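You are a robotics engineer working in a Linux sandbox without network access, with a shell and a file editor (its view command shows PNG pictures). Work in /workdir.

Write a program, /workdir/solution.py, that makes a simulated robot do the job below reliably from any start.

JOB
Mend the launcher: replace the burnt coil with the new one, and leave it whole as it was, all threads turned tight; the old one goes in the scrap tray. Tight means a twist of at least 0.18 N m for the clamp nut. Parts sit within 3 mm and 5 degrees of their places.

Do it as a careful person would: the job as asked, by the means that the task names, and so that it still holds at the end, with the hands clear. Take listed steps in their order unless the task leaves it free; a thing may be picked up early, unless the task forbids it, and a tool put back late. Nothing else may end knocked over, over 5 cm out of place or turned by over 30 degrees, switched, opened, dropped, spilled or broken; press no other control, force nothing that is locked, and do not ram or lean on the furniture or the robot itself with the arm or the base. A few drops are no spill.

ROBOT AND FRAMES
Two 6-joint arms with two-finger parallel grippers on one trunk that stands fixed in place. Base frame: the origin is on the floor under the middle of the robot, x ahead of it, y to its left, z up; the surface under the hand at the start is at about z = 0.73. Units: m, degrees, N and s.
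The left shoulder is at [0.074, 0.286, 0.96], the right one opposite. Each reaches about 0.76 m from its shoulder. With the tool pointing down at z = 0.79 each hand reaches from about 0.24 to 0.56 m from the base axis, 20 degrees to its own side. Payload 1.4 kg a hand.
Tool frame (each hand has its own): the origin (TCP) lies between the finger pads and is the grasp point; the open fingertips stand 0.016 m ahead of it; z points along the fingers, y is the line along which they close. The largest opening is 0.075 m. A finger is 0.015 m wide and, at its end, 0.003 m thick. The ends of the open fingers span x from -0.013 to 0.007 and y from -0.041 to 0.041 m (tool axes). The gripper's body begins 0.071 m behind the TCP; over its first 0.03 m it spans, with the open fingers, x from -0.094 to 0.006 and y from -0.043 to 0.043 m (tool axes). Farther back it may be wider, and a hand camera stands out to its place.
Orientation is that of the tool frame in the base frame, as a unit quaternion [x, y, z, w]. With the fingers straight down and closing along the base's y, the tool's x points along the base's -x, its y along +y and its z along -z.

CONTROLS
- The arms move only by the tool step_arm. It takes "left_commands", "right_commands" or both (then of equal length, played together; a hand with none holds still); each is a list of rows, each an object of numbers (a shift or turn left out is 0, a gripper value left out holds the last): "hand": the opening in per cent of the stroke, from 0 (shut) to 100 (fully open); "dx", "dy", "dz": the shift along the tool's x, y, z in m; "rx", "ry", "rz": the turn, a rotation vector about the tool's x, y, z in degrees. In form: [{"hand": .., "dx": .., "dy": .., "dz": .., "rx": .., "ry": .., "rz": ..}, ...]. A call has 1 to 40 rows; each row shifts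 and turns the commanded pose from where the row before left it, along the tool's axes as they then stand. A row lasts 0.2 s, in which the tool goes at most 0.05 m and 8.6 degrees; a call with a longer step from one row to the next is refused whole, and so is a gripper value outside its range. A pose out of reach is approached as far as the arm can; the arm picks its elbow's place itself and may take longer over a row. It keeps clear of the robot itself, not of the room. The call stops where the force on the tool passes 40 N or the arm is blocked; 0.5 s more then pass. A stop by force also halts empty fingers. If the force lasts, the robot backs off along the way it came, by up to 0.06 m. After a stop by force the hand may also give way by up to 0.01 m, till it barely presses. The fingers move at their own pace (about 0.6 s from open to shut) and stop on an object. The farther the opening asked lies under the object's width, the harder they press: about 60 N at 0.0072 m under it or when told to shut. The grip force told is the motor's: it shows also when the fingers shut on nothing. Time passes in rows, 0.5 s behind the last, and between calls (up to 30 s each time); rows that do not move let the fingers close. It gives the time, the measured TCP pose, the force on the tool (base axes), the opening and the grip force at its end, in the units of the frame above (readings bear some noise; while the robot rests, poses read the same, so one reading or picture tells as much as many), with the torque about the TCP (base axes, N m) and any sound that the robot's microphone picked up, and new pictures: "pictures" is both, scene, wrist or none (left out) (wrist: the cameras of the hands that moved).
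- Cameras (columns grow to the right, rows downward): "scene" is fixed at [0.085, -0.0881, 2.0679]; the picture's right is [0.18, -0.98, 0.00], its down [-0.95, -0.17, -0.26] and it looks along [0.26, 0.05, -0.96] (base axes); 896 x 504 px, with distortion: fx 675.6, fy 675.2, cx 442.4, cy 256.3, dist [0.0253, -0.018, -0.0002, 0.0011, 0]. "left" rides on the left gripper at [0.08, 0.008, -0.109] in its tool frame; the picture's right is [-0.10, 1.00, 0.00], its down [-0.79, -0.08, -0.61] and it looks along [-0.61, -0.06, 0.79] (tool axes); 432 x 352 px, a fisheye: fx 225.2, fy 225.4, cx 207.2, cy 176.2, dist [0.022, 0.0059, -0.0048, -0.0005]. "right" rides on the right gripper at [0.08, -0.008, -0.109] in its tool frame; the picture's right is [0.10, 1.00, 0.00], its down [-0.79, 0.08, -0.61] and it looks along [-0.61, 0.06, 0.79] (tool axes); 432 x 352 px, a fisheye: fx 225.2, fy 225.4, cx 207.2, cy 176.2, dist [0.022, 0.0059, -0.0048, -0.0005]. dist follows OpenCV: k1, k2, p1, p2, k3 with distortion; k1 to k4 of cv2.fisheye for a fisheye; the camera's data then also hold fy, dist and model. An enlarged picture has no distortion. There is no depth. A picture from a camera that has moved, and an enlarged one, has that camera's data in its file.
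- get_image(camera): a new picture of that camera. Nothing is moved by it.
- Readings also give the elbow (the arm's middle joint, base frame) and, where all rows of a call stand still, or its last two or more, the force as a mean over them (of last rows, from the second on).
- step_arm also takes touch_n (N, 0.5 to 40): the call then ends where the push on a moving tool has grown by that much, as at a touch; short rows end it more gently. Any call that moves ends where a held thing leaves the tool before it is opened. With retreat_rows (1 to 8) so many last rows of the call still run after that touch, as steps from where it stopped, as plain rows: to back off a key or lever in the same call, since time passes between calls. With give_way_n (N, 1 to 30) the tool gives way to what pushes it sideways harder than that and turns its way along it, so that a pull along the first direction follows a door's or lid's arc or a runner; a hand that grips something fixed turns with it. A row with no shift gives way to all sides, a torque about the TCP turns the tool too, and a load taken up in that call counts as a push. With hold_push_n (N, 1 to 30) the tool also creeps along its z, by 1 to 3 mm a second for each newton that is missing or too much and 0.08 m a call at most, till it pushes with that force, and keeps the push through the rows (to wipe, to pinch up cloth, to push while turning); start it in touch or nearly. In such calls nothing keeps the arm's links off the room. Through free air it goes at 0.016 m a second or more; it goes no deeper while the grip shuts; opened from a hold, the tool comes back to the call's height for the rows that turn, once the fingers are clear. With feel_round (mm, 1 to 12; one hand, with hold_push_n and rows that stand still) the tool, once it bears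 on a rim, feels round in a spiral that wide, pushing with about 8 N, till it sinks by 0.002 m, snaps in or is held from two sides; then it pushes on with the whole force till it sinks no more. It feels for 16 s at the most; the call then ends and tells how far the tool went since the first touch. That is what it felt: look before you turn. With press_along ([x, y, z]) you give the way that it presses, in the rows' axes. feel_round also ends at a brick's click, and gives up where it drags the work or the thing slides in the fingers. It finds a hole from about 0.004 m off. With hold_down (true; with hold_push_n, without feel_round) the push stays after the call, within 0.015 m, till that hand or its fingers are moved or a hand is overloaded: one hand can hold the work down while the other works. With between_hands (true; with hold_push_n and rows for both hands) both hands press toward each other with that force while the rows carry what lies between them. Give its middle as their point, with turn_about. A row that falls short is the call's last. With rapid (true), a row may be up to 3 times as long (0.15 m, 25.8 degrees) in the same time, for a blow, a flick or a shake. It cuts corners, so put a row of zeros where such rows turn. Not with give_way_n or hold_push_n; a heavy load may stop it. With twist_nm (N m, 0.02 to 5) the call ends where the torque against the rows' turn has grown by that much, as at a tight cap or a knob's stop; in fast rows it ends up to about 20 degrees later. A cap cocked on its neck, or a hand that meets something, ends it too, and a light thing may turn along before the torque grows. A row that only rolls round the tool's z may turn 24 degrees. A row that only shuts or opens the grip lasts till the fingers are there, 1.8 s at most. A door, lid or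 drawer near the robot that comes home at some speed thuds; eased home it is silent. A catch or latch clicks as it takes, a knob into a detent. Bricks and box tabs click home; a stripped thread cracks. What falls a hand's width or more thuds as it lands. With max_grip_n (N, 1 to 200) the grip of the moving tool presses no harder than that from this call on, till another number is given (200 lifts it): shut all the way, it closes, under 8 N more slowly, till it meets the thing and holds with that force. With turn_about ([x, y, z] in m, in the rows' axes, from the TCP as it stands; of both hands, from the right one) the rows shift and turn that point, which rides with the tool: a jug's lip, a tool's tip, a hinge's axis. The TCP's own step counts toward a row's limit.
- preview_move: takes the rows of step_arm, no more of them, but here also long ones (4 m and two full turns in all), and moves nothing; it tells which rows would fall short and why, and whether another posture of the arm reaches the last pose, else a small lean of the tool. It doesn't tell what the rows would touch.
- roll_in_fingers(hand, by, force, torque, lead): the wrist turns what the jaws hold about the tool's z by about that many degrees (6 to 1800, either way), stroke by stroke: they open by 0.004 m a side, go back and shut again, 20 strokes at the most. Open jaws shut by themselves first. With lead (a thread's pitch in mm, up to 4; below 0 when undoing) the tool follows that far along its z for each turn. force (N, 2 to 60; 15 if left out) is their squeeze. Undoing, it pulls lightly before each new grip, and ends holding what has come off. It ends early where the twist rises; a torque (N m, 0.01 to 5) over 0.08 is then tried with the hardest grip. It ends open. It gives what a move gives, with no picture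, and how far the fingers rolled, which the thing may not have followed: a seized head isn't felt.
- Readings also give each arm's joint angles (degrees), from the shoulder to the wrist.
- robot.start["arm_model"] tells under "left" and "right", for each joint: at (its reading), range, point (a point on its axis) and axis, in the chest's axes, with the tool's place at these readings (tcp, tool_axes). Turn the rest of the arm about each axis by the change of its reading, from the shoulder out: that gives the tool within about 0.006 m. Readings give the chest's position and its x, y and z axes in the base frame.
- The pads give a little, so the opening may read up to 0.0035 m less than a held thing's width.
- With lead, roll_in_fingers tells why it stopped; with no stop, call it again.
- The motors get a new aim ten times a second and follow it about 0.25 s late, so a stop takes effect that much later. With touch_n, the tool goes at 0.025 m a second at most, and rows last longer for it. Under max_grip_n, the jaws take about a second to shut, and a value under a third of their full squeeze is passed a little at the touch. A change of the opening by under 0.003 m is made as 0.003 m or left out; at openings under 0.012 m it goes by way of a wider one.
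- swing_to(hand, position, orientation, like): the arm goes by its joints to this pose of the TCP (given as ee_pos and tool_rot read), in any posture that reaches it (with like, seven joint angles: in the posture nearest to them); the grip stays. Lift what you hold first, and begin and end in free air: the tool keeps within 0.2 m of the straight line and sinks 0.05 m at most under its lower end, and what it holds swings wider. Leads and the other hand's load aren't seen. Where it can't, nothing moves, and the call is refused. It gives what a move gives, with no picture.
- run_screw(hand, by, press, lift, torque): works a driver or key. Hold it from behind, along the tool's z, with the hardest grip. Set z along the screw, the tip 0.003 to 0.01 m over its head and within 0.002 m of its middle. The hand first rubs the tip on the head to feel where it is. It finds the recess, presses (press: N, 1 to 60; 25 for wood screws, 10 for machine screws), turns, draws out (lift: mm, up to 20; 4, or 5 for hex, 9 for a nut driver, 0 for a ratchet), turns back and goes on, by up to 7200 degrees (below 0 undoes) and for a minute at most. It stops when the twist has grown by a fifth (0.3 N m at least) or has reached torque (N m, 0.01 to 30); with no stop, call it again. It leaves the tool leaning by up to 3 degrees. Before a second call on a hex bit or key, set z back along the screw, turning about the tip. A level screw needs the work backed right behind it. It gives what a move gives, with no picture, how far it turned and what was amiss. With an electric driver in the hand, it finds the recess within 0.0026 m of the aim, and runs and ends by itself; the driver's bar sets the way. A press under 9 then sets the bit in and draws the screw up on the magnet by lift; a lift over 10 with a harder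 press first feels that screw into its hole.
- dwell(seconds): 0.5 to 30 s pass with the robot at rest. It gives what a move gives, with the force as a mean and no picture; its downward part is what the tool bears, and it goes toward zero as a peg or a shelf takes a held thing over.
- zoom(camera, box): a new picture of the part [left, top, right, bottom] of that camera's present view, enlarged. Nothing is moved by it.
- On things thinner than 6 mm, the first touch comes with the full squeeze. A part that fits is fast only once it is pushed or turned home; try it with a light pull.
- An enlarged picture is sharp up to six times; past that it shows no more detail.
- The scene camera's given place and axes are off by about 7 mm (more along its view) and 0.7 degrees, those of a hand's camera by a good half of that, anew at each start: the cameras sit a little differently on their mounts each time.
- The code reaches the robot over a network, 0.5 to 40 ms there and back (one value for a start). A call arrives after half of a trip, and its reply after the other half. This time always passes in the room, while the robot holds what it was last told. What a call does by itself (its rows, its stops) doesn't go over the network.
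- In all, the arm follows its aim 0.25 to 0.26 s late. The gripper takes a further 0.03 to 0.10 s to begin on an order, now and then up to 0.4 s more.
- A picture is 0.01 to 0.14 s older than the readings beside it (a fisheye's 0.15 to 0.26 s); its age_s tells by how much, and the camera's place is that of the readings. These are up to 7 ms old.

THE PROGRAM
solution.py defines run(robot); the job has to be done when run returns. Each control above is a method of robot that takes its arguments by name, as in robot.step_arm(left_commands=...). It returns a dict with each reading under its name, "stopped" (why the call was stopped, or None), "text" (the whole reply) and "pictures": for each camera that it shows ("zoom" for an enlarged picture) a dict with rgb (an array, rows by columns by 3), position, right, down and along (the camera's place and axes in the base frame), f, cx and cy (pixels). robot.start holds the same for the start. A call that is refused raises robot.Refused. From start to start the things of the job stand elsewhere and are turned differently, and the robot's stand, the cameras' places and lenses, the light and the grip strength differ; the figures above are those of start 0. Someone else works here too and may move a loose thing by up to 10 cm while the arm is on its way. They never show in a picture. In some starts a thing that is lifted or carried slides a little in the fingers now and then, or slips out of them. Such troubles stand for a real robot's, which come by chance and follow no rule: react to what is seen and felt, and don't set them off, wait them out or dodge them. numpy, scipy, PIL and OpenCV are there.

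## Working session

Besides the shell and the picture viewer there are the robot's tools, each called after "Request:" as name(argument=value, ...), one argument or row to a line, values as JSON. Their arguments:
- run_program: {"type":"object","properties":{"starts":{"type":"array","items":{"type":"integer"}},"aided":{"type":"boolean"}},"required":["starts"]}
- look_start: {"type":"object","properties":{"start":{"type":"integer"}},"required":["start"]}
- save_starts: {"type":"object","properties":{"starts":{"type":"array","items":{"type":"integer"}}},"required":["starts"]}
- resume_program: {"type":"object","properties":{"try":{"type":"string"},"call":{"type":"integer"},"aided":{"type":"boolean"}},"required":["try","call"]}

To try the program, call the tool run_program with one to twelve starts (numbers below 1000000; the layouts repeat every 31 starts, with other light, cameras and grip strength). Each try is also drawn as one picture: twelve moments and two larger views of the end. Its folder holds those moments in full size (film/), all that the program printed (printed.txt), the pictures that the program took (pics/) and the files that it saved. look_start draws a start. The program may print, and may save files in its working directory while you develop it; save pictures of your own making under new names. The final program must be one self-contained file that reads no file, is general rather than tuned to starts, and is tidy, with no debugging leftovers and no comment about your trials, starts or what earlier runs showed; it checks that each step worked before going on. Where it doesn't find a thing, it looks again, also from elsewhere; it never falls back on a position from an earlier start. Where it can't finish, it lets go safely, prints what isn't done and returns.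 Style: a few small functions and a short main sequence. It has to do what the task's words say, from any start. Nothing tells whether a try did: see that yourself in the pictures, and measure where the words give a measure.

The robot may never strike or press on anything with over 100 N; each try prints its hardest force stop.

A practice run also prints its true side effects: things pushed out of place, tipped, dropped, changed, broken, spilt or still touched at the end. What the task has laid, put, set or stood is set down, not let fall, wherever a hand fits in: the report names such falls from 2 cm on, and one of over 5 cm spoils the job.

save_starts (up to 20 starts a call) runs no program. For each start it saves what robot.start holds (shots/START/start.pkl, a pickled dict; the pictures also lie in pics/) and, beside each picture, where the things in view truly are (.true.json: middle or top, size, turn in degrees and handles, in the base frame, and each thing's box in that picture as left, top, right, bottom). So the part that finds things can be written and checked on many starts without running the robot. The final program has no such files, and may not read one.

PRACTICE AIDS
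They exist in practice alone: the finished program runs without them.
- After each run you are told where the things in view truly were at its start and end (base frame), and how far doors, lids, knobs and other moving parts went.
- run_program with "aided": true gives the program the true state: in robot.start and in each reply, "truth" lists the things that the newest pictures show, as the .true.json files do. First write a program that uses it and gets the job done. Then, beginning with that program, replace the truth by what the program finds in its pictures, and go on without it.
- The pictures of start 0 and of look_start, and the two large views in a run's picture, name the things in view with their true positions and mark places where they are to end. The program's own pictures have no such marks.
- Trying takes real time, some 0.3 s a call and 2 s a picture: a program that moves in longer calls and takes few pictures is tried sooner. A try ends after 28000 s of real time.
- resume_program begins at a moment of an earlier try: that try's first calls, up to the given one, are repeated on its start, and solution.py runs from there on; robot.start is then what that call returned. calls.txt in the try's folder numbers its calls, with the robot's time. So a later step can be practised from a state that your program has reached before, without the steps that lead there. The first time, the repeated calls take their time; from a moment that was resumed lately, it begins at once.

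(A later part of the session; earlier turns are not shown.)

```bash
cd /workdir && grep -v '^   ' runs/012_start2/log.txt | cut -c1-190 | head -150
```

```text
persist[0] look_round
  see[5] hand 0.92 g=1 d=[-2.   3.1 -4.4  0.1  0.1  0.1] at [366.9 -55.8 254.6] h=0 tilt=169.8 f=536 0.0s 
  wide[6] f=169
  see[7] launcher 0.85 g=12 d=[  7.3 -14.5  -0.5   1.3  -2.5   0.1] at [ 473.8 -153.4   -0.5] h=0 tilt=2.8 f=396 0.3s [([0.46, -0.17, 0.768], -90.0, 0)]
  wide[8] f=169
  see[9] scrap tray 0.90 g=12 d=[ -3.7  -5.5   4.6   1.6  -0.1 110.8] at [402.8  90.9   4.6] h=111 tilt=1.4 f=620 0.4s [([0.404, 0.078, 0.746], -70.0, 0)]
  wide[10] f=169
  see[11] new coil 0.90 g=18 d=[  1.6  -0.1   5.2   0.3  -1.3 137.7] at [318.5 -98.   28.2] h=138 tilt=1.0 f=1049 0.5s [([0.318, -0.108, 0.755], 47.0, 0)]
persist[11] take_off clamp nut [ 416.7 -159.3   77.8] h=0 tilt=0.0
unscrew[11] clamp nut [ 416.7 -159.3   77.8] h=0 tilt=0.0
  see[12] launcher 0.85 g=1 d=[ 0.1 -0.   0.2  0.3 -0.3  0.2] at [ 462.8 -159.2    0.2] h=0 tilt=0.4 f=479 0.2s [([0.46, -0.17, 0.768], -90.0, 0)]
plan[12] clamp nut 
 -> right hold 0 [ 416.7 -159.3   71.6] h=0 tilt=0.0 0.0s
  see[15] launcher 0.92 g=1 d=[-5.5 -1.3  3.2  0.3 -0.1  0.4] at [ 457.1 -160.4    3.2] h=1 tilt=0.4 f=167 0.2s [([0.46, -0.17, 0.768], -90.0, 0)]
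  see[18] launcher 0.96 g=1 d=[ 0.4 -1.2  1.2  0.4 -0.5  0.2] at [ 463.1 -160.3    1.2] h=0 tilt=0.6 f=159 0.2s [([0.46, -0.17, 0.768], -90.0, 0)]
approach[18] clamp nut 
  see[22] launcher 0.83 g=1 d=[ 1.7  1.2 -0.2  0.1  2.2 -0.2] at [ 464.4 -158.    -0.2] h=-0 tilt=2.2 f=284 0.2s [([0.46, -0.17, 0.768], -90.0, 0)]
  see[23] clamp nut 0.90 g=1 d=[-3.   0.1  2.  -0.2 -0.5 -0. ] at [ 413.7 -159.2   73.6] h=0 tilt=0.6 f=1174 0.1s [([0.414, -0.17, 0.804], -90.0, 0), ([0.506, -0.17, 0.804], -90.0, 0)]
  see[26] launcher 0.86 g=1 d=[-1.3 -0.2 -0.2 -0.2  1.5 -0.2] at [ 461.4 -159.3   -0.2] h=-0 tilt=1.5 f=263 0.2s [([0.46, -0.17, 0.768], -90.0, 0)]
  see[27] clamp nut 0.91 g=1 d=[-3.5 -0.   1.6 -0.1 -1.  -0. ] at [ 413.2 -159.3   73.2] h=0 tilt=1.0 f=1101 0.1s [([0.414, -0.17, 0.804], -90.0, 0), ([0.506, -0.17, 0.804], -90.0, 0)]
raised[30] clamp nut [ 416.7 -159.3   77.8] h=0 tilt=0.0
  see[32] launcher 0.90 g=1 d=[-1.8  2.2  0.1 -0.2 -0.2  0.4] at [ 460.9 -157.     0.1] h=1 tilt=0.4 f=156 0.1s [([0.46, -0.17, 0.768], -90.0, 0)]
  see[33] clamp nut 0.90 g=1 d=[-0.7  0.4  1.1 -0.1 -0.2 -0. ] at [ 416.  -158.9   72.7] h=0 tilt=0.2 f=1251 0.1s [([0.414, -0.17, 0.804], -90.0, 0), ([0.506, -0.17, 0.804], -90.0, 0)]
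 -> raised 1.05
raised[39] clamp nut [ 416.7 -159.3   77.8] h=0 tilt=0.0
  see[41] launcher 0.91 g=1 d=[-0.5  0.3  0.1 -0.2 -0.1  0.1] at [ 462.1 -158.8    0.1] h=0 tilt=0.2 f=156 0.2s [([0.46, -0.17, 0.768], -90.0, 0)]
  see[42] clamp nut 0.88 g=1 d=[-0.5  0.2 -0.  -0.1 -0.1  0. ] at [ 416.2 -159.1   74.1] h=0 tilt=0.1 f=1253 0.1s [([0.414, -0.17, 0.805], 93.0, 0), ([0.506, -0.17, 0.804], -90.0, 0)]
 -> raised 2.53
raised[48] clamp nut [ 416.7 -159.3   77.8] h=0 tilt=0.0
  see[50] launcher 0.91 g=1 d=[-0.4  0.3 -0.1 -0.2 -0.1  0.1] at [ 462.3 -158.8   -0.1] h=0 tilt=0.3 f=158 0.1s [([0.46, -0.17, 0.768], -90.0, 0)]
  see[51] clamp nut 0.90 g=1 d=[-0.5  0.4  0.  -0.1 -0.2 -0. ] at [ 416.2 -158.9   75.6] h=0 tilt=0.2 f=1257 0.1s [([0.414, -0.17, 0.807], -87.0, 0), ([0.506, -0.17, 0.804], -90.0, 0)]
 -> raised 4.03
raised[60] clamp nut [ 416.7 -159.3   77.8] h=0 tilt=0.0
  see[62] launcher 0.89 g=1 d=[-0.8  0.5  0.  -0.1  0.   0.1] at [ 461.9 -158.7    0. ] h=0 tilt=0.1 f=159 0.1s [([0.46, -0.17, 0.768], -90.0, 0)]
  see[63] clamp nut 0.88 g=1 d=[-0.5  0.  -0.1  0.  -0.  -0. ] at [ 416.2 -159.3   77. ] h=0 tilt=0.0 f=1253 0.1s [([0.414, -0.17, 0.808], 92.0, 0), ([0.506, -0.17, 0.804], -90.0, 0)]
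 -> raised 5.43
bring[78] [ 333. -258.    9.] h=-0 tilt=0.0
  wide[81] f=169
  see[82] clamp nut 0.83 g=5 d=[-2.  -0.3  0.4  0.1 -0.4 -0. ] at [ 329.9 -258.1   40.5] h=-90 tilt=0.6 f=1170 0.2s [([0.331, -0.268, 0.773], -178.0, 1), ([0.506, -0.17, 0.804], -90.0, 0)]
release[89] [ 333. -258.    9.] h=-0 tilt=0.0
persist[91] take_off clamp nut [ 508.7 -159.    77.8] h=0 tilt=0.0
unscrew[91] clamp nut [ 508.7 -159.    77.8] h=0 tilt=0.0
  see[93] launcher 0.82 g=1 d=[-2.3  0.8 -1.5 -0.7  3.1 -0.6] at [ 460.4 -158.4   -1.5] h=-0 tilt=3.2 f=364 0.2s [([0.46, -0.17, 0.768], -90.0, 0)]
plan[93] clamp nut 
 -> right hold 0 [ 508.7 -159.    71.6] h=0 tilt=0.0 0.0s
  see[96] launcher 0.94 g=1 d=[-0.1  0.2  1.4 -0.2 -0.1  0.2] at [ 462.6 -159.     1.4] h=0 tilt=0.3 f=160 0.2s [([0.46, -0.17, 0.768], -90.0, 0)]
  see[99] launcher 0.92 g=1 d=[ 1.2 -1.   0.7  0.7 -0.1  0.1] at [ 463.9 -160.2    0.7] h=0 tilt=0.7 f=167 0.1s [([0.46, -0.17, 0.768], -90.0, 0)]
approach[99] clamp nut 
  see[103] launcher 0.97 g=1 d=[-0.1  0.8  1.8  0.1 -1.2  0.1] at [ 462.6 -158.4    1.8] h=0 tilt=1.2 f=209 0.3s [([0.46, -0.17, 0.768], -90.0, 0)]
  see[104] clamp nut 0.77 g=1 d=[-0.9  0.1  1.2 -0.2 -0.6 -0. ] at [ 507.8 -158.9   72.8] h=0 tilt=0.6 f=1137 0.1s [([0.333, -0.268, 0.741], -178.0, 0), ([0.506, -0.17, 0.804], -90.0, 0)]
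  see[107] launcher 0.96 g=1 d=[-0.2  0.6 -0.3 -0.  -0.6 -0. ] at [ 462.5 -158.6   -0.3] h=0 tilt=0.6 f=202 0.3s [([0.46, -0.17, 0.768], -90.0, 0)]
  see[108] clamp nut 0.88 g=1 d=[-0.6  0.1  0.8 -0.2 -0.4 -0. ] at [ 508.1 -159.    72.4] h=0 tilt=0.4 f=1092 0.1s [([0.333, -0.268, 0.741], -178.0, 0), ([0.506, -0.17, 0.804], -90.0, 0)]
raised[112] clamp nut [ 508.7 -159.    77.8] h=0 tilt=0.0
  see[114] launcher 0.96 g=1 d=[ 0.   0.2 -0.1 -0.2  0.   0. ] at [ 462.7 -158.9   -0.1] h=0 tilt=0.2 f=160 0.3s [([0.46, -0.17, 0.768], -90.0, 0)]
  see[115] clamp nut 0.89 g=1 d=[ 0.3  0.3  0.6  0.1  0.  -0. ] at [ 509.  -158.7   72.2] h=0 tilt=0.1 f=1272 0.1s [([0.333, -0.268, 0.741], -178.0, 0), ([0.506, -0.17, 0.804], -90.0, 0)]
 -> raised 0.64
raised[122] clamp nut [ 508.7 -159.    77.8] h=0 tilt=0.0
  see[124] launcher 0.96 g=1 d=[ 0.7  0.1  0.5 -0.2 -0.  -0. ] at [ 463.3 -159.     0.5] h=0 tilt=0.2 f=160 0.2s [([0.46, -0.17, 0.768], -90.0, 0)]
  see[125] clamp nut 0.88 g=1 d=[ 0.3  0.4  0.1  0.1  0.2 -0. ] at [ 509.  -158.7   73.9] h=0 tilt=0.3 f=1255 0.1s [([0.333, -0.268, 0.741], -178.0, 0), ([0.506, -0.17, 0.805], 106.0, 0)]
 -> raised 2.26
raised[135] clamp nut [ 508.7 -159.    77.8] h=0 tilt=0.0
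  see[137] launcher 0.96 g=1 d=[ 0.9  0.1  0.4 -0.  -0.2  0. ] at [ 463.6 -159.1    0.4] h=0 tilt=0.2 f=160 0.2s [([0.46, -0.17, 0.768], -90.0, 0)]
  see[138] clamp nut 0.84 g=1 d=[ 0.3  0.2 -0.1  0.2  0.  -0. ] at [ 509.  -158.8   75.3] h=0 tilt=0.2 f=1255 0.1s [([0.333, -0.268, 0.741], -178.0, 0), ([0.506, -0.17, 0.807], -58.0, 0)]
 -> raised 3.75
raised[146] clamp nut [ 508.7 -159.    77.8] h=0 tilt=0.0
  see[148] launcher 0.96 g=1 d=[ 0.1  0.1  0.4 -0.1 -0.   0.1] at [ 462.8 -159.1    0.4] h=0 tilt=0.1 f=159 0.2s [([0.46, -0.17, 0.768], -90.0, 0)]
  see[149] clamp nut 0.81 g=1 d=[0.3 0.3 0.1 0.1 0.1 0. ] at [ 509.  -158.7   77. ] h=0 tilt=0.2 f=1261 0.1s [([0.333, -0.268, 0.741], -178.0, 0), ([0.506, -0.17, 0.808], 138.0, 0)]
 -> raised 5.36
raised[175] clamp nut [ 508.7 -159.    77.8] h=0 tilt=0.0
  see[177] launcher 0.94 g=1 d=[-0.   0.2  0.8 -0.  -0.   0. ] at [ 462.7 -158.9    0.8] h=0 tilt=0.0 f=159 0.2s [([0.46, -0.17, 0.768], -90.0, 0)]
  see[178] clamp nut 0.89 g=1 d=[0.3 0.4 0.1 0.2 0.1 0. ] at [ 508.9 -158.6   78.6] h=0 tilt=0.3 f=1257 0.1s [([0.333, -0.268, 0.741], -178.0, 0), ([0.506, -0.17, 0.81], -26.0, 0)]
 -> raised 6.96
bring[185] [ 294. -297.    9.] h=-0 tilt=0.0
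  wide[188] f=169
  see[189] clamp nut 0.75 g=5 d=[-0.5  0.7 -0.8 -0.2 -0.1  0.2] at [ 296.4 -296.9   36.4] h=-150 tilt=0.3 f=1165 0.4s [([0.333, -0.268, 0.741], -178.0, 0), ([0.299, -0.305, 0.768], -174.0, 1
release[195] [ 294. -297.    9.] h=-0 tilt=0.0
persist[197] set_aside clamp bridge
  see[199] launcher 0.80 g=1 d=[-5.  -2.3 -0.4 -0.1  3.1  1.9] at [ 457.7 -161.4   -0.4] h=2 tilt=3.1 f=273 0.3s [([0.46, -0.17, 0.768], -89.0, 0)]
plan[199] clamp bridge 
 -> right hold 0 [ 372. -351.   13.] h=-0 tilt=0.0 0.0s
approach[199] clamp bridge 
  see[203] launcher 0.81 g=1 d=[-0.3 -0.9 -1.2  0.1  1.1  0.4] at [ 462.3 -160.1   -1.2] h=1 tilt=1.1 f=238 0.2s [([0.46, -0.17, 0.768], -89.0, 0)]
  see[204] clamp bridge 0.81 g=1 d=[-2.1  0.6  1.7  0.1 -0.5  0.2] at [ 460.6 -158.6   71.3] h=0 tilt=0.5 f=441 0.1s [([0.46, -0.169, 0.802], -89.0, 0)]
  see[209] launcher 0.82 g=1 d=[-0.1 -0.4  0.3  0.2  1.   0.1] at [ 462.5 -159.6    0.3] h=0 tilt=1.1 f=219 0.2s [([0.46, -0.17, 0.768], -89.0, 0)]
  see[210] clamp bridge 0.72 g=1 d=[-2.5  0.7  1.9  0.2 -1.2  0.1] at [ 460.2 -158.5   71.5] h=0 tilt=1.2 f=430 0.1s [([0.46, -0.169, 0.802], -89.0, 0)]
grasp[218] clamp bridge 
bring[220] [ 372. -351.   13.] h=-0 tilt=0.0
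  wide[223] f=169
  see[224] clamp bridge 0.83 g=5 d=[-2.  -0.5  2.7  0.  -1.1 -0.4] at [ 371.4 -351.4   44.5] h=-0 tilt=0.9 f=433 0.1s [([0.377, -0.364, 0.777], -90.0, 1)]
release[231] [ 372. -351.   13.] h=-0 tilt=0.0
persist[233] scrap burnt coil
  see[235] launcher 0.82 g=1 d=[-2.8  4.4 -6.6 -0.7  2.5  1. ] at [ 459.9 -154.7   -6.6] h=1 tilt=2.6 f=168 0.1s [([0.46, -0.17, 0.768], -89.0, 0)]
plan[235] burnt coil 
 -> right hold 0 [402.8  90.9  31.6] h=20 tilt=0.0 0.0s
approach[235] burnt coil 
  see[239] launcher 0.81 g=1 d=[-0.3 -1.5 -0.6  0.1  1.   0.1] at [ 462.4 -160.7   -0.6] h=0 tilt=1.0 f=216 0.3s [([0.46, -0.17, 0.768], -89.0, 0)]
  see[240] burnt coil 0.81 g=1 d=[-1.1 -0.   2.1  0.3 -1.1  0.1] at [ 461.6 -159.2   35.1] h=0 tilt=1.1 f=670 0.1s [([0.461, -0.17, 0.765], -89.0, 0)]
  see[245] launcher 0.80 g=1 d=[-0.3 -0.5  0.7  0.2  0.9 -0. ] at [ 462.4 -159.7    0.7] h=0 tilt=0.9 f=212 0.2s [([0.46, -0.17, 0.768], -89.0, 0)]
  see[246] burnt coil 0.80 g=1 d=[-1.1  0.1  2.3  0.2 -0.9  0.1] at [ 461.6 -159.1   35.3] h=0 tilt=0.9 f=645 0.1s [([0.461, -0.17, 0.765], -89.0, 0)]
grasp[250] burnt coil 
bring[252] [402.8  90.9  31.6] h=20 tilt=0.0
  see[255] scrap tray 0.82 g=1 d=[ 7.6  2.8 -2.5 -0.  -1.  -1.1] at [410.4  93.7   2.1] h=110 tilt=0.9 f=349 0.2s [([0.404, 0.078, 0.746], -70.0, 0)]
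  see[256] burnt coil 0.67 g=5 d=[-1.6 -0.5  3.4  0.3 -0.5 -0.1] at [399.1  89.6  61.1] h=20 tilt=0.2 f=662 0.5s [([0.394, 0.076, 0.788], -70.0, 1)]
release[263] [409.9  93.7  29.1] h=19 tilt=1.0
persist[265] install new coil [ 462.7 -159.2   33. ] h=0 tilt=0.0
  wide[267] f=169
  see[270] launcher 0.86 g=1 d=[ 0.  -0.2 -0.8  0.1 -0.4  0.4] at [ 462.7 -159.4   -0.8] h=1 tilt=0.4 f=455 0.1s [([0.46, -0.17, 0.768], -89.0, 0)]
  see[271] new coil 0.88 g=1 d=[ 0.7  2.1 -1.1 -0.4 -0.1 -0.7] at [319.2 -95.9  27.1] h=137 tilt=0.7 f=1034 0.1s [([0.318, -0.108, 0.755], 47.0, 0)]
plan[271] new coil 
 -> right hold 0 [ 462.7 -159.2   33. ] h=0 tilt=0.0 0.0s
approach[271] new coil 
  see[275] new coil 0.91 g=1 d=[ 1.1  1.2 -2.4  0.3 -0.7 -0.2] at [320.3 -94.7  24.6] h=137 tilt=1.3 f=673 0.1s [([0.318, -0.108, 0.755], 47.0, 0)]
  see[279] new coil 0.89 g=1 d=[-0.8 -0.1  0.1  0.   0.  -0. ] at [319.5 -94.7  24.7] h=137 tilt=1.2 f=652 0.1s [([0.318, -0.108, 0.755], 47.0, 0)]
grasp[283] new coil 
bring[285] [ 462.7 -159.2   33. ] h=0 tilt=0.0
  see[288] launcher 0.81 g=1 d=[-0.7  0.2 -0.4  0.1  1.1  0.1] at [ 462.  -159.    -0.4] h=0 tilt=1.1 f=212 0.2s [([0.46, -0.17, 0.768], -89.0, 0)]
  see[289] new coil 0.75 g=5 d=[ 1.1  0.  -5.9  0.1 -0.4 -0. ] at [ 461.4 -160.1   63.9] h=-180 tilt=0.2 f=661 0.1s [([0.461, -0.171, 0.794], 90.0, 1)]
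  see[295] launcher 0.86 g=1 d=[-0.1  0.8  1.6  0.4 -0.6  0.5] at [ 462.6 -158.3    1.6] h=1 tilt=0.8 f=212 0.2s [([0.46, -0.17, 0.768], -89.0, 0)]
  see[296] new coil 0.64 g=5 d=[-0.3 -0.   0.1  0.  -0.2 -0.1] at [ 462.1 -159.6   52. ] h=-180 tilt=0.2 f=673 0.3s [([0.462, -0.171, 0.782], 91.0, 1)]
  see[305] launcher 0.83 g=1 d=[-0.7 -1.3 -0.1  0.5 -0.8  0.3] at [ 462.  -160.5   -0.1] h=1 tilt=1.0 f=212 0.2s [([0.46, -0.17, 0.768], -89.0, 0)]
  see[306] new coil 0.65 g=5 d=[-0.  -0.   0.  -0.  -0.1 -0. ] at [ 465.7 -158.    44.3] h=-180 tilt=0.3 f=673 0.4s [([0.464, -0.169, 0.775], 91.0, 1)]
PRINT [306] Trying again: the new coil did not go down into its place.
back_off[306]
bring[308] [ 462.7 -159.2   33. ] h=0 tilt=0.0
  see[311] launcher 0.81 g=1 d=[ 1.  -0.1  0.5  0.   0.9 -0.2] at [ 463.7 -159.3    0.5] h=0 tilt=0.9 f=216 0.2s [([0.46, -0.17, 0.768], -89.0, 0)]
  see[312] new coil 0.72 g=5 d=[ 0.3  0.  -0.1  0.1  0.5  0.1] at [ 460.1 -159.1   66.5] h=-180 tilt=1.5 f=673 0.3s [([0.46, -0.17, 0.797], 91.0, 2)]
  see[320] launcher 0.84 g=1 d=[-0.8 -0.   0.7  0.6 -0.8  0.6] at [ 461.9 -159.2    0.7] h=1 tilt=0.9 f=212 0.2s [([0.46, -0.17, 0.768], -89.0, 0)]
  see[321] new coil 0.68 g=5 d=[-0.3 -0.   0.  -0.1 -0.5 -0.1] at [ 463.  -159.2   53.4] h=-180 tilt=0.4 f=673 0.3s [([0.462, -0.17, 0.784], 91.0, 0)]
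  see[341] launcher 0.81 g=1 d=[-0.1 -0.1 -0.2  0.5 -0.7  0.4] at [ 462.5 -159.3   -0.2] h=1 tilt=0.8 f=212 0.2s [([0.46, -0.17, 0.768], -89.0, 0)]
  see[342] new coil 0.76 g=5 d=[ 0.1  0.   0.   0.  -0.   0.1] at [ 462.2 -159.2   34.6] h=-180 tilt=0.1 f=673 0.3s [([0.461, -0.17, 0.766], 91.0, 1)]
release[342] [ 462.7 -159.2   33. ] h=0 tilt=0.0
  see[346] new coil 0.83 g=1 d=[-0.3  0.4  2.2  0.  -1.4 -0.3] at [ 462.4 -158.7   35.2] h=-0 tilt=1.4 f=652 0.1s [([0.461, -0.17, 0.765], 91.0, 0)]
persist[346] install clamp bridge [ 462.7 -159.2   69.6] h=0 tilt=0.0
  wide[347] f=169
  see[350] launcher 0.85 g=1 d=[ 1.3  1.1 -1.   0.1 -0.3  0. ] at [ 463.9 -158.1   -1. ] h=0 tilt=0.3 f=455 0.2s [([0.46, -0.17, 0.768], -89.0, 0)]
  see[351] clamp bridge 0.93 g=1 d=[10.9 -0.4  0.7  0.2  0.1  0.1] at [ 382.9 -351.4   13.7] h=0 tilt=0.3 f=497 0.1s [([0.382, -0.364, 0.745], -90.0, 0)]
plan[351] clamp bridge 
 -> right hold 0 [ 462.7 -159.2   69.6] h=0 tilt=0.0 0.0s
approach[351] clamp bridge 
  see[355] clamp bridge 0.16 g=1 d=[ 5.2 15.8 19.7 -1.4  2.5 -0.5] at [ 388.1 -335.6   33.4] h=-0 tilt=2.8 f=454 0.1s [([0.435, -0.319, 0.745], -90.0, 0)]
PRINT [355] Trying again: the clamp bridge is not where it was.
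back_off[355]
  see[359] clamp bridge 0.13 g=1 d=[ 0.7 18.1 13.1  2.6 -6.3  1. ] at [ 383.6 -333.3   26.8] h=1 tilt=6.8 f=431 0.1s [([0.435, -0.319, 0.745], -90.0, 0)]
  wide[360] f=169
  see[361] clamp bridge 0.93 g=12 d=[10.   0.8  0.9 -1.2 -1.3 -0.6] at [ 433.1 -308.2   13.9] h=-1 tilt=1.8 f=510 0.2s [([0.435, -0.319, 0.745], -90.0, 0)]
plan[361] clamp bridge 
 -> right hold 0 [ 462.7 -159.2   69.6] h=0 tilt=0.0 0.0s
approach[361] clamp bridge 
  see[365] clamp bridge 0.95 g=1 d=[ 0.9 -0.6  0.6  0.4 -0.  -0.1] at [ 433.9 -308.9   14.5] h=-1 tilt=1.6 f=447 0.0s [([0.435, -0.319, 0.745], -90.0, 0)]
  see[368] clamp bridge 0.94 g=1 d=[-0.1  0.2  0.2  0.  -0.  -0.1] at [ 433.8 -308.7   14.8] h=-1 tilt=1.6 f=425 0.1s [([0.435, -0.319, 0.745], -90.0, 0)]
```

View /workdir/runs/012_start3/film.png

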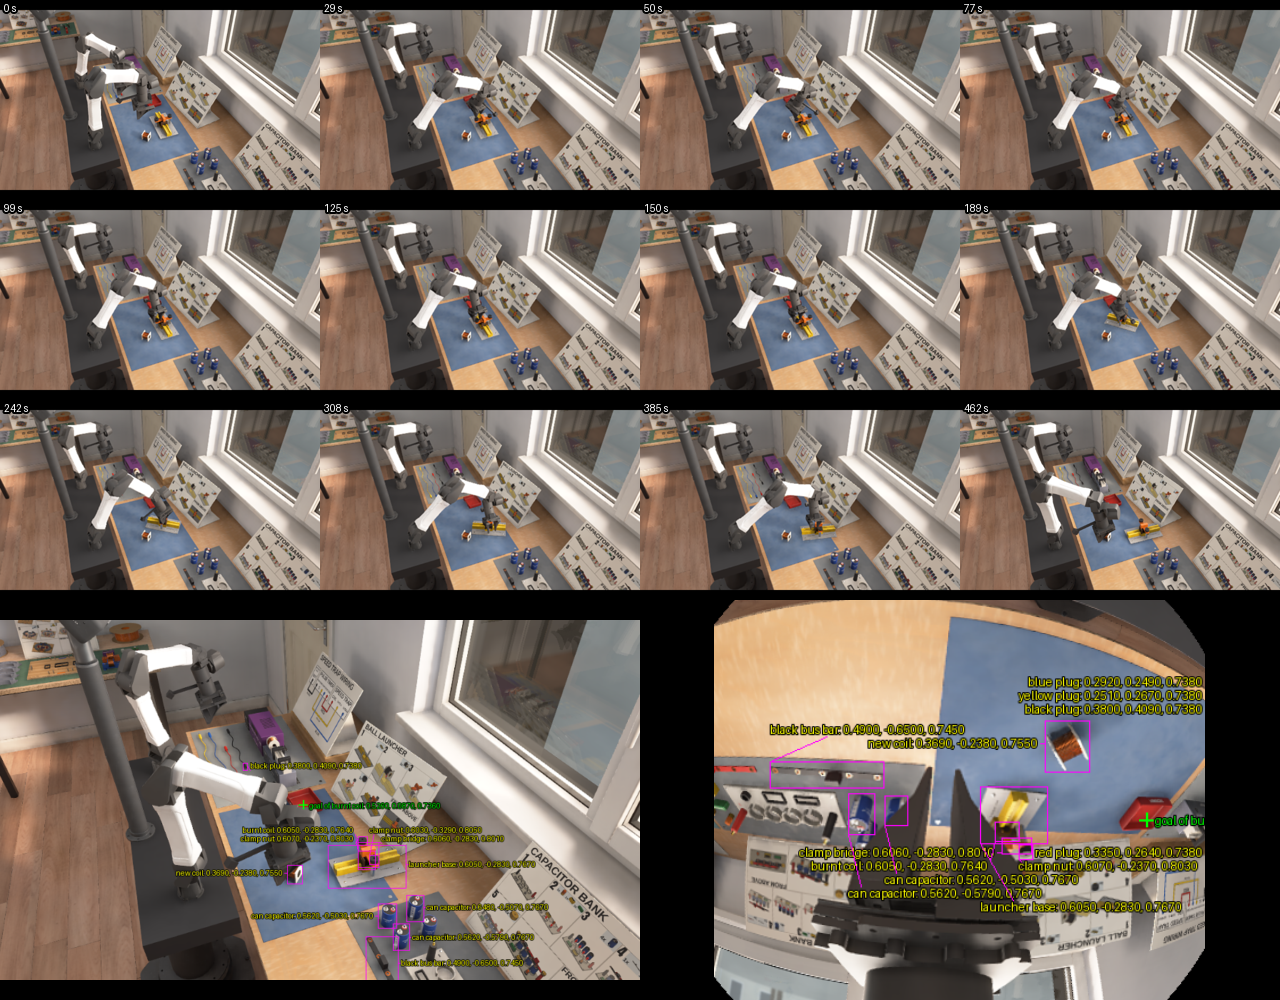

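```bash
cd /workdir && sed -n '1,400p' runs/012_start3/log.txt | awk 'NR>18' | sed 's/  */ /g' | cut -c1-210 | head -110
```

```text
 [16] r t=16 n=34 p=[ 485.7 -151.6 124. ] h=-80 lag=[ 2.3 11.1 19. 27. -13.4 173.2] f=[2.9 0.8 0.3] m=[-0.05 0. 0.01] w=74.9 g=0.1 
 see[18] launcher 0.94 g=1 d=[ 0.7 -0.8 1.1 0.2 -0.8 0. ] at [ 525.4 -165. 1.1] h=-0 tilt=0.9 f=240 0.1s [([0.51, -0.17, 0.768], -90.0, 0)]
approach[18] clamp nut 
 [19] r t=24 n=40 p=[ 486.9 -163.2 143. ] h=128 lag=[ 10.8 7.2 15.9 2.4 -3.2 113.7] f=[4.6 0.9 0. ] m=[-0.01 0.01 -0.04] w=74.9 g=0.1 
 [20] r t=25 n=0 p=[ 486.4 -163.3 143.4] h=129 lag=[ 10.4 7.1 16.4 2.7 -3.1 113.9] f=[-1. -0.2 -0.6] m=[ 0. 0. -0.03] w=40.0 g=0.1 
 see[22] launcher 0.85 g=1 d=[-0.4 1.1 3. 1.6 -1.2 0.5] at [ 524.3 -163.1 3. ] h=0 tilt=2.0 f=240 0.3s [([0.51, -0.17, 0.768], -90.0, 0)]
 see[23] clamp nut 0.59 g=1 d=[-0.1 -0. 0.3 1.6 2.4 0. ] at [ 478.6 -164.1 71.9] h=-0 tilt=2.9 f=1185 0.2s [([0.464, -0.17, 0.804], -90.0, 0), ([0.556, -0.17, 0.804], -90.0, 0)]
 [24] r t=27 n=1 p=[ 494.5 -160.6 118.3] h=128 lag=[ 20.2 8.7 18.3 1.7 -2.8 113.4] f=[-1. 0.2 0.8] m=[-0.05 0.04 -0.02] w=40.0 g=0.1 
 [25] r t=28 n=1 p=[ 494.8 -163.9 114.9] h=125 lag=[ 21.2 5.7 15.6 2.4 -3. 114.6] f=[4.5 0.2 0. ] m=[ 0.01 -0.05 0.05] w=40.0 g=0.2 
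 [26] r t=29 n=1 p=[ 495.8 -164.4 114.4] h=120 lag=[ 23.1 5.3 15.5 2.3 -2.9 114.6] f=[ 5.9 0. -1.2] m=[-0.02 0.01 0.03] w=40.0 g=0.1 
 [27] r t=29 n=1 p=[ 495.8 -165.1 112.9] h=116 lag=[ 23.9 4.7 14.4 2.2 -2.7 114.7] f=[ 4.2 0.5 -0.7] m=[-0.04 -0.01 0.05] w=40.0 g=0.0 
 [28] r t=30 n=1 p=[ 497.3 -164.1 114.9] h=111 lag=[ 26.5 5.6 16.8 2.3 -3.1 114.6] f=[2.9 0.1 0.1] m=[0. 0.02 0.01] w=40.0 g=0.1 
 [29] r t=31 n=1 p=[ 496.9 -165.6 113.1] h=106 lag=[ 27.1 4.3 15.5 2.5 -2.8 114.4] f=[ 4.2 0.5 -0.1] m=[ 0.03 -0.01 0.02] w=40.0 g=0.0 
 [30] r t=32 n=1 p=[ 497.1 -166.3 112.8] h=102 lag=[ 28.4 3.6 15.6 2.7 -2.8 114.5] f=[ 2.5 0.6 -0.2] m=[0.01 0.01 0.01] w=40.0 g=0.1 
 [31] r t=32 n=1 p=[ 497.7 -166.6 111.8] h=98 lag=[ 30.2 3.2 15. 2.6 -3. 114.5] f=[ 2.7 -1.1 -0.1] m=[ 0.01 0. -0.01] w=40.0 g=0.1 
 [32] r t=33 n=1 p=[ 498.7 -167.1 112.1] h=93 lag=[ 32.4 2.6 15.7 2.5 -3.3 114.6] f=[ 2.8 0.7 -0.8] m=[0.01 0.04 0.05] w=40.0 g=0.1 
 [33] r t=34 n=1 p=[ 499.2 -168.2 110.3] h=89 lag=[ 34.2 1.4 14.4 3. -3.4 114.5] f=[2.8 0.9 0. ] m=[ 0.02 0.01 -0.02] w=40.0 g=0.0 
 [34] r t=35 n=1 p=[ 499.9 -169.9 110.7] h=84 lag=[ 36.4 -0.5 15.2 2.6 -3. 114.7] f=[-2.1 -0.4 0.7] m=[-0.02 -0.02 0.07] w=40.0 g=0.0 
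 see[36] launcher 0.87 g=1 d=[ 4.9 0.8 1.4 0.3 -0.6 -0.2] at [ 529.6 -163.4 1.4] h=-0 tilt=0.7 f=226 0.2s [([0.51, -0.17, 0.768], -90.0, 0)]
 see[37] clamp nut 0.87 g=1 d=[-0.2 -0.7 0.8 0. 0.1 -0. ] at [ 478.5 -164.7 72.4] h=-0 tilt=0.1 f=1124 0.1s [([0.464, -0.17, 0.804], -90.0, 0), ([0.556, -0.17, 0.804], -90.0, 0)]
 [38] r t=38 n=9 p=[ 490.6 -156.3 100.4] h=128 lag=[ 12.6 11.7 18.1 2.3 -3.2 113.4] f=[ 0.5 -0.6 0.7] m=[0.01 0.04 0.01] w=40.0 g=0.1 
 [39] r t=39 n=1 p=[ 491.5 -159.1 99.6] h=125 lag=[ 14.2 9.4 18. 2.3 -3. 114.7] f=[-0.4 -0.2 1.1] m=[-0.01 0.05 0.05] w=40.0 g=0.0 
 [40] r t=40 n=1 p=[ 492. -159.7 99.2] h=120 lag=[ 15.6 9.2 18.3 2.1 -2.8 114.6] f=[1.5 0. 3.8] m=[-0.09 0.01 0.06] w=40.0 g=0.1 
 [41] r t=40 n=1 p=[ 493. -160.2 99.2] h=116 lag=[ 17.5 8.9 18.8 1.9 -2.6 114.4] f=[2.6 0.2 3.5] m=[-0.08 0.06 0.03] w=40.0 g=0.1 
 [42] r t=41 n=1 p=[ 493.2 -160.9 98.9] h=111 lag=[ 18.7 8.5 19.3 2.1 -2.4 114.4] f=[-0.1 -1.9 4.7] m=[-0.05 0.06 0.06] w=40.0 g=0.1 
 [43] r t=42 n=1 p=[ 493.3 -162.2 98.7] h=107 lag=[ 19.9 7.5 19.8 1.8 -2.7 114.5] f=[ 0.5 -1.6 5.3] m=[-0.1 0.1 0.02] w=40.0 g=0.1 
 [44] r t=43 n=1 p=[ 493.6 -163.5 98.6] h=102 lag=[ 21.3 6.4 20.5 1.9 -2.6 114.4] f=[ 3. -2.6 9.2] m=[-0.08 0.16 0.14] w=40.0 g=0.1 
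 [45] r t=44 n=1 p=[ 493.4 -164.8 98.2] h=97 lag=[ 22.3 5.2 20.8 2. -2.1 114.3] f=[ 1.4 -1.8 8.9] m=[-0.06 0.18 0.08] w=39.6 g=0.0 
 [46] r t=44 n=1 p=[ 493. -166.2 98. ] h=93 lag=[ 23. 3.8 21.5 1.9 -2. 114. ] f=[ 3.2 -2.2 10.7] m=[-0.05 0.19 0.15] w=39.6 g=0.0 
 [47] r t=45 n=1 p=[ 492.7 -167.4 97.8] h=88 lag=[ 24. 2.6 22.1 1.7 -1.9 114.1] f=[ 2.6 -3.1 13.2] m=[-0.02 0.29 0.12] w=39.6 g=0.1 
 [48] r t=46 n=1 p=[ 492.4 -168.8 97.3] h=84 lag=[ 24.8 1.1 22.6 2.1 -1.5 114.3] f=[ 0.9 -3.2 13.6] m=[-0.03 0.29 0.17] w=39.6 g=0.2 
 [49] r t=47 n=12 p=[ 491. -156.9 98.7] h=127 lag=[ 14.4 7.6 17.4 -0.8 3. -150.5] f=[-4.6 0.4 2.7] m=[-0.02 0.06 -0.05] w=40.0 g=0.1 
 [50] r t=48 n=1 p=[ 490.7 -156.1 98.6] h=127 lag=[ 14.6 8.7 17.8 -1.1 2.7 -154.8] f=[-4. -0.3 4.3] m=[-0.01 0.02 -0.02] w=40.0 g=0.1 
 [51] r t=48 n=1 p=[ 490.6 -155.6 98.5] h=128 lag=[ 14.9 9.4 18.3 -1.2 2.6 -159. ] f=[-3.5 -1.3 5.2] m=[-0.02 0.06 -0.02] w=40.0 g=0.0 
 [52] r t=49 n=1 p=[ 490.6 -155.3 98.6] h=128 lag=[ 15.3 10. 18.8 -1.3 2.1 -163.2] f=[-0.1 -0.2 5. ] m=[-0.05 0.09 -0.03] w=40.0 g=0.0 
 [53] r t=50 n=1 p=[ 490.5 -154.8 98.4] h=128 lag=[ 15.6 10.7 19.1 -1.1 1.4 -167.3] f=[-2. -0.9 6.1] m=[-0.03 0.06 0.04] w=40.0 g=0.3 
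 [54] r t=50 n=1 p=[ 490.4 -154.4 98.4] h=129 lag=[ 16. 11.4 19.5 -1.1 1.1 -171.6] f=[-1.8 -1.3 4.9] m=[-0.04 0.08 0.04] w=40.0 g=0.0 
 [55] r t=51 n=1 p=[ 490.5 -153.9 98.7] h=129 lag=[ 16.4 12.2 20.3 -0.5 0.3 -175.8] f=[ 3.6 -1.3 7.7] m=[-0.1 0.11 0.02] w=40.0 g=0.1 
 [56] r t=52 n=1 p=[ 490.4 -153.6 98.5] h=129 lag=[ 16.7 12.9 20.6 0.6 -0.2 179.9] f=[ 0.9 -1. 7.1] m=[-0.09 0.1 0. ] w=40.0 g=0.2 
 [57] r t=53 n=1 p=[ 490.2 -153.5 98.4] h=129 lag=[ 16.9 13.3 20.9 0.6 1. 175.8] f=[-1.4 -1.9 5.3] m=[-0.06 0.1 0.01] w=40.0 g=0.6 
 [58] r t=53 n=1 p=[ 490.1 -153.4 98.4] h=130 lag=[ 17.2 13.7 21.5 0.4 1.1 171.4] f=[ 3.9 -2.6 7.2] m=[-0.11 0.16 0.04] w=40.0 g=0.6 
 [59] r t=54 n=1 p=[ 489.9 -153. 98.1] h=130 lag=[ 17.4 14.4 21.7 0.2 1.7 167.4] f=[-1.9 -2.1 7.5] m=[-0.09 0.08 0.04] w=40.0 g=0.4 
raised[59] clamp nut [ 478.7 -164. 77.8] h=-0 tilt=0.0
 see[61] launcher 0.80 g=1 d=[ 1.2 2. -1.1 0.2 -0.2 0.3] at [ 525.9 -162.2 -1.1] h=0 tilt=0.3 f=206 0.3s [([0.51, -0.17, 0.768], -90.0, 0)]
 see[62] clamp nut 0.84 g=1 d=[ 0.3 -0.3 0.5 -0.1 0. -0. ] at [ 479. -164.3 72.1] h=-0 tilt=0.1 f=1295 0.1s [([0.464, -0.17, 0.804], -93.0, 0), ([0.556, -0.17, 0.804], -90.0, 0)]
 -> raised 0.50
 [63] r t=58 n=8 p=[ 485.4 -154. 99.2] h=130 lag=[ 4.6 14.4 15.7 -1. -0.1 27. ] f=[ 0.7 -2.9 6.1] m=[-0.06 0.03 0.01] w=0.0 g=2.2 
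PRINT [63] Trying again: the fingers have lost the clamp nut.
back_off[63]
 [64] r t=59 n=3 p=[ 485.4 -154. 99.2] h=130 lag=[ 4.6 14.4 15.7 -1. -0.1 27. ] f=[-0.6 -3.2 7. ] m=[-0.03 0.04 0. ] w=0.0 g=1.7 
 [65] r t=61 n=6 p=[ 484.5 -156.1 100.6] h=129 lag=[ -1.1 -1.9 -23.5 -0.1 0.3 -0.3] f=[0.4 0.2 0. ] m=[ 0. 0. -0.01] w=13.0 g=0.0 
unscrew[65] clamp nut [ 478.7 -164. 77.8] h=-0 tilt=0.0
 see[67] launcher 0.85 g=1 d=[-0.7 -1.6 0.9 -0.1 -0. -0.3] at [ 524. -165.8 0.9] h=-1 tilt=0.1 f=200 0.2s [([0.51, -0.17, 0.768], -90.0, 0)]
plan[67] clamp nut 
 -> right hold 0 [ 478.7 -164. 72.1] h=-0 tilt=0.0 0.0s
 [68] r t=69 n=33 p=[ 496.2 -163.6 97.1] h=-82 lag=[ 17.6 -3.8 -11.2 -1.5 -5.2 0.1] f=[ 1.6 -0.5 17.3] m=[0.01 0.03 0.04] w=12.6 g=0.1 
 see[70] launcher 0.92 g=1 d=[-0.9 5.4 -2.2 0.6 0.1 0.7] at [ 523.8 -158.8 -2.2] h=0 tilt=0.6 f=212 0.2s [([0.51, -0.17, 0.768], -90.0, 0)]
 [71] r t=77 n=30 p=[ 496.9 -156.5 92.3] h=104 lag=[ 17.7 10.8 -15.5 3.3 -4. 1.2] f=[5.7 2.3 8.5] m=[-0.01 0.04 0. ] w=12.6 g=0.1 
 see[73] launcher 0.93 g=1 d=[-3. -2.8 -2.6 -0.3 0.7 -0.1] at [ 521.7 -167. -2.6] h=-0 tilt=0.8 f=204 0.2s [([0.51, -0.17, 0.768], -90.0, 0)]
approach[73] clamp nut 
 [74] r t=82 n=16 p=[ 474.5 -166. 104.9] h=15 lag=[ -0.8 -1.1 -23. -0.3 -0.2 -0. ] f=[-4.1 -1.2 -0.3] m=[ 0. -0.04 0.05] w=13.0 g=0.1 
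 [75] r t=83 n=0 p=[ 474.5 -166. 104.8] h=15 lag=[ -0.8 -1.1 -23.1 -0.2 -0. -0. ] f=[-2.7 -0.8 0. ] m=[ 0. -0.02 0. ] w=40.0 g=0.0 
 see[77] launcher 0.86 g=1 d=[ 0.5 0.1 -1. 0.2 1.8 -0.2] at [ 525.2 -164.1 -1. ] h=-0 tilt=1.9 f=267 0.2s [([0.51, -0.17, 0.768], -90.0, 0)]
 see[78] clamp nut 0.88 g=1 d=[-3.3 -0. 1.2 0.1 -0.6 -0. ] at [ 475.4 -164. 73.3] h=-0 tilt=0.6 f=1134 0.1s [([0.464, -0.17, 0.804], -93.0, 0), ([0.556, -0.17, 0.804], -90.0, 0)]
 [79] r t=86 n=1 p=[ 473.5 -166.5 79.9] h=15 lag=[ -1.9 -1.5 -23.2 -0.4 0.3 -0.1] f=[-2.9 -0.2 0.4] m=[-0.01 0. -0.01] w=40.0 g=0.1 
 [80] r t=86 n=1 p=[ 475.1 -166. 89.2] h=15 lag=[ -1.1 -1.7 -25. -0.5 0.3 -0.1] f=[-0.7 0.3 -0.5] m=[-0.02 -0.03 0.01] w=40.0 g=0.0 
 [81] r t=87 n=1 p=[ 475.4 -165.4 99.6] h=15 lag=[ -0.8 -1.9 -25.1 -0.5 0.2 -0.2] f=[-0.2 0.2 -1.3] m=[ 0. -0.08 0.01] w=40.0 g=0.1 
 [82] r t=88 n=1 p=[ 475.3 -165.4 102.2] h=15 lag=[ -0.6 -2.2 -25.1 -0.6 0.2 -0.2] f=[-0.3 0.3 -1.5] m=[-0.07 -0.02 0.02] w=40.0 g=0.1 
 see[84] launcher 0.87 g=1 d=[-0.6 0.7 0.7 -0. 1.2 0.1] at [ 524.1 -163.5 0.7] h=-0 tilt=1.2 f=264 0.2s [([0.51, -0.17, 0.768], -90.0, 0)]
 see[85] clamp nut 0.88 g=1 d=[-3.6 0.1 1.1 0. -0.9 -0. ] at [ 475.1 -163.9 73.2] h=-0 tilt=0.9 f=1109 0.1s [([0.464, -0.17, 0.804], -93.0, 0), ([0.556, -0.17, 0.804], -90.0, 0)]
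 [86] r t=91 n=7 p=[ 474.1 -166.6 61.8] h=15 lag=[ -1.3 -1.6 -22.3 -0.1 0.2 -0.2] f=[-0.3 -0.2 1.3] m=[-0.01 0.03 -0.01] w=40.0 g=0.0 
 [87] r t=92 n=1 p=[ 474.8 -165.7 69.6] h=15 lag=[ -1.1 -1.5 -25.7 -0.2 0.2 -0.2] f=[-0.5 0.7 -1.6] m=[ 0. -0.01 -0.01] w=40.0 g=0.1 
 [88] r t=92 n=1 p=[ 474.6 -164.7 80.7] h=15 lag=[ -1.5 -1.1 -24.7 -0.3 0.3 -0.2] f=[ 2.6 1.1 -3. ] m=[ 0.02 -0.03 0.04] w=40.0 g=0.0 
 [89] r t=93 n=1 p=[ 475.7 -165.6 82.1] h=15 lag=[ -0.7 -1.8 -25.1 -0.3 0.4 -0.4] f=[ 0.2 0.6 -2. ] m=[ 0.03 -0.03 -0.01] w=40.0 g=0.0 
 [90] r t=94 n=1 p=[ 475.2 -164.8 83. ] h=15 lag=[ -0.7 -1.4 -24.9 -0.4 0.4 -0.1] f=[ 3.3 1.3 -1.6] m=[ 0.02 0.03 -0.02] w=40.0 g=0.0 
 [91] r t=96 n=5 p=[ 477.6 -143. 61. ] h=-81 lag=[ -0.4 17.2 -22.2 4.6 0.5 1.3] f=[-5. 5.9 4.4] m=[-0.15 -0.08 0.27] w=40.0 g=0.0 
 [92] r t=96 n=1 p=[ 477.5 -145.8 64.7] h=-82 lag=[ -0.8 21.3 -27.2 5.8 0.9 0.7] f=[-5.1 6.1 -2.8] m=[0.01 0.05 0.18] w=40.0 g=0.0 
 [93] r t=97 n=1 p=[ 478.3 -152.8 70.7] h=-82 lag=[ -0.4 21.3 -30.1 6. 0.9 0.4] f=[ 1.7 8.4 -5. ] m=[0.16 0.1 0.16] w=40.0 g=0.2 
 [94] r t=98 n=1 p=[ 480.3 -162.2 82. ] h=-82 lag=[ 1.7 17.5 -28. 4.8 0.5 0.4] f=[ 0.7 5.7 -0.6] m=[ 0.2 -0.02 0.13] w=40.0 g=0.6 
 [95] r t=99 n=1 p=[ 476.6 -177. 85.6] h=-83 lag=[ -0.8 1.4 -25.1 0.4 0.3 -0. ] f=[ 4.2 1.7 -1.4] m=[ 0.03 0. -0.06] w=40.0 g=0.0 
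 [96] r t=99 n=1 p=[ 478.7 -169.3 86.1] h=-82 lag=[ 0.2 -2.1 -22.9 -0.5 0. -0.2] f=[-3.7 -1. 1.2] m=[-0.01 0.02 -0.03] w=40.0 g=0.1 
 [97] r t=100 n=1 p=[ 478.6 -163.4 84.5] h=-82 lag=[ 0.4 -2.9 -22.1 -0.6 0.1 -0.4] f=[-0.1 0.7 -0.2] m=[-0.08 -0.04 -0.03] w=40.0 g=0.1 
 [98] r t=101 n=1 p=[ 477.7 -160.3 83. ] h=-82 lag=[ -0.1 -2.2 -22.5 -0.5 0.2 -0.3] f=[2.7 0.5 2.1] m=[-0.01 -0.06 0.02] w=40.0 g=0.0 
raised[98] clamp nut [ 478.7 -164. 77.8] h=-0 tilt=0.0
 see[100] launcher 0.91 g=1 d=[ 1.1 -6.8 3.2 -0.7 -0.7 2.3] at [ 525.8 -171. 3.2] h=2 tilt=1.0 f=153 0.1s [([0.509, -0.178, 0.768], -88.0, 0)]
 see[101] clamp nut 0.90 g=1 d=[-0.5 -0.4 0.9 0.3 -1. 0. ] at [ 478.2 -164.4 73. ] h=-0 tilt=1.0 f=1322 0.1s [([0.463, -0.18, 0.804], -91.0, 0), ([0.555, -0.176, 0.804], -88.0, 0)]
 -> raised 1.43
 [102] r t=106 n=10 p=[ 480.4 -191.7 69.8] h=100 lag=[ 1. -23.9 -15.2 -5.9 0.1 -3.3] f=[ 2.1 -10.9 21.1] m=[ 0.27 0.03 -0.31] w=23.4 g=34.2 
 [103] r t=109 n=10 p=[ 475.9 -146.6 61.7] h=-81 lag=[ -2.6 13.4 -22.5 3.6 0.8 0.7] f=[-4.6 3.8 2.2] m=[-0.01 0.01 0.2 ] w=40.3 g=0.0 
 [104] r t=110 n=1 p=[ 476.5 -149.5 65.3] h=-81 lag=[ -3. 16.3 -28.6 4.6 1.3 0.8] f=[-1.3 6.5 -3.3] m=[0.03 0.08 0.15] w=40.3 g=0.2 
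 [105] r t=110 n=1 p=[ 478.2 -153.6 74.7] h=-82 lag=[ -2.2 17.7 -29. 4.9 1. 0.8] f=[ 0.4 5.6 -2.6] m=[0.14 0. 0.09] w=40.3 g=0.6 
 [106] r t=111 n=1 p=[ 479.7 -175. 85.6] h=-83 lag=[ -0.7 1.5 -25.4 0.8 0.4 0.3] f=[ 1.7 0.7 -0.6] m=[0.04 0. 0.05] w=40.3 g=0.0 
 [107] r t=112 n=1 p=[ 478.3 -168.3 86. ] h=-83 lag=[ -1. -2.8 -24.2 -0.6 0.2 -0.1] f=[-2. -0.8 -0.7] m=[-0.01 -0.01 0.01] w=40.3 g=0.0 
 [108] r t=113 n=1 p=[ 478.4 -163. 85.5] h=-82 lag=[ -0.8 -3.6 -23.5 -0.7 0.2 -0.2] f=[-0.6 -0.6 0.4] m=[-0.03 0. -0.03] w=40.3 g=0.0 
 [109] r t=114 n=1 p=[ 479.5 -160.2 85.7] h=-82 lag=[ 0.5 -2.8 -22.5 -0.6 0.2 -0.4] f=[-1.6 -1.2 -0.1] m=[-0.01 -0.02 0.01] w=40.3 g=0.0 
 [110] r t=114 n=1 p=[ 478.1 -160.2 84.3] h=-82 lag=[ 0. -2.8 -23. -0.5 -0. -0.4] f=[-3.4 -1.4 1. ] m=[-0.01 -0.03 0.05] w=40.3 g=0.1 
 [111] r t=118 n=10 p=[ 480.1 -193.1 70.8] h=100 lag=[ 0.7 -25.2 -14.7 -6.3 0.4 -3.1] f=[-1. -9.8 22.7] m=[ 0.12 -0.11 -0.36] w=23.8 g=38.3 
 [112] r t=121 n=10 p=[ 476.2 -148.1 61.9] h=-81 lag=[ -2.3 11.9 -22.8 3.2 0.8 1.1] f=[1.3 5.1 4.6] m=[ 0. -0.08 0.12] w=39.6 g=0.0 
 [113] r t=122 n=1 p=[ 477. -150.6 66.5] h=-82 lag=[ -2.4 14.6 -28.2 4. 1.1 0.6] f=[-3.1 4.7 -1.9] m=[-0.12 0. 0.07] w=39.6 g=0.1 
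 [114] r t=123 n=1 p=[ 479.6 -154. 77.4] h=-82 lag=[ -0.4 16.5 -27.3 4.7 0.6 0.2] f=[-2.1 4.6 -0.6] m=[0.18 0.01 0.15] w=39.6 g=0.1 
 [115] r t=123 n=1 p=[ 479.9 -173.2 86.5] h=-82 lag=[ 0.9 2.1 -23.9 0.8 0.2 0.3] f=[-3.2 -1.8 0.8] m=[0.02 0.03 0.04] w=39.6 g=0.2 
 [116] r t=124 n=1 p=[ 477.1 -167.6 85.5] h=-82 lag=[ -0.6 -2.1 -23.7 -0.6 0.4 0.1] f=[-2.5 -2.1 -0.3] m=[ 0.01 -0.03 0.05] w=39.6 g=0.0 
 [117] r t=125 n=1 p=[ 477.5 -162.8 84.6] h=-82 lag=[ -1. -2.8 -24.3 -0.5 0.2 -0.2] f=[-0.4 0.7 -1.1] m=[-0.08 -0.03 0.05] w=39.6 g=0.1 
 [118] r t=126 n=1 p=[ 478.8 -160.3 85.8] h=-82 lag=[ -0.2 -2.2 -23.4 -0.3 0. -0.1] f=[1.8 0.8 0.4] m=[-0.03 -0.03 -0.03] w=39.6 g=0.1 
 [119] r t=129 n=10 p=[ 479.6 -193.4 71.4] h=99 lag=[ 0.3 -25.5 -14.6 -6.4 0.4 -3.6] f=[ 2.5 -9. 20.7] m=[ 0.09 0.14 -0.42] w=23.8 g=39.0 
 [120] r t=132 n=10 p=[ 476.3 -149.2 62.6] h=-81 lag=[ -2.1 10.9 -22.6 2.8 0.7 1. ] f=[-0.7 5. 4.2] m=[-0.11 -0.1 0.19] w=39.6 g=0.1 
 [121] r t=133 n=1 p=[ 477. -151.2 66.7] h=-82 lag=[ -2.4 13.7 -28.6 3.9 1. 0.7] f=[-2.3 5.3 -4. ] m=[-0.03 0. 0.15] w=39.6 g=0.0 
 [122] r t=134 n=1 p=[ 478.8 -154.4 77.1] h=-82 lag=[ -1.2 15.4 -28.5 4.5 0.8 0.4] f=[ 0.1 5. -1.3] m=[0.12 0.01 0.13] w=39.6 g=0.1 
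 [123] r t=134 n=1 p=[ 479.3 -172.5 85.7] h=-82 lag=[ -0.3 1.8 -26.1 0.5 0.6 0. ] f=[-2.3 -1.4 -0.7] m=[0.03 0.04 0.02] w=39.6 g=0.3 
 [124] r t=135 n=1 p=[ 477.9 -166.8 86.5] h=-82 lag=[ -0.9 -1.6 -25.2 -0.5 0.2 -0.1] f=[-1.7 -1.5 -0.6] m=[-0.01 -0.03 0.05] w=39.6 g=0.1 
```

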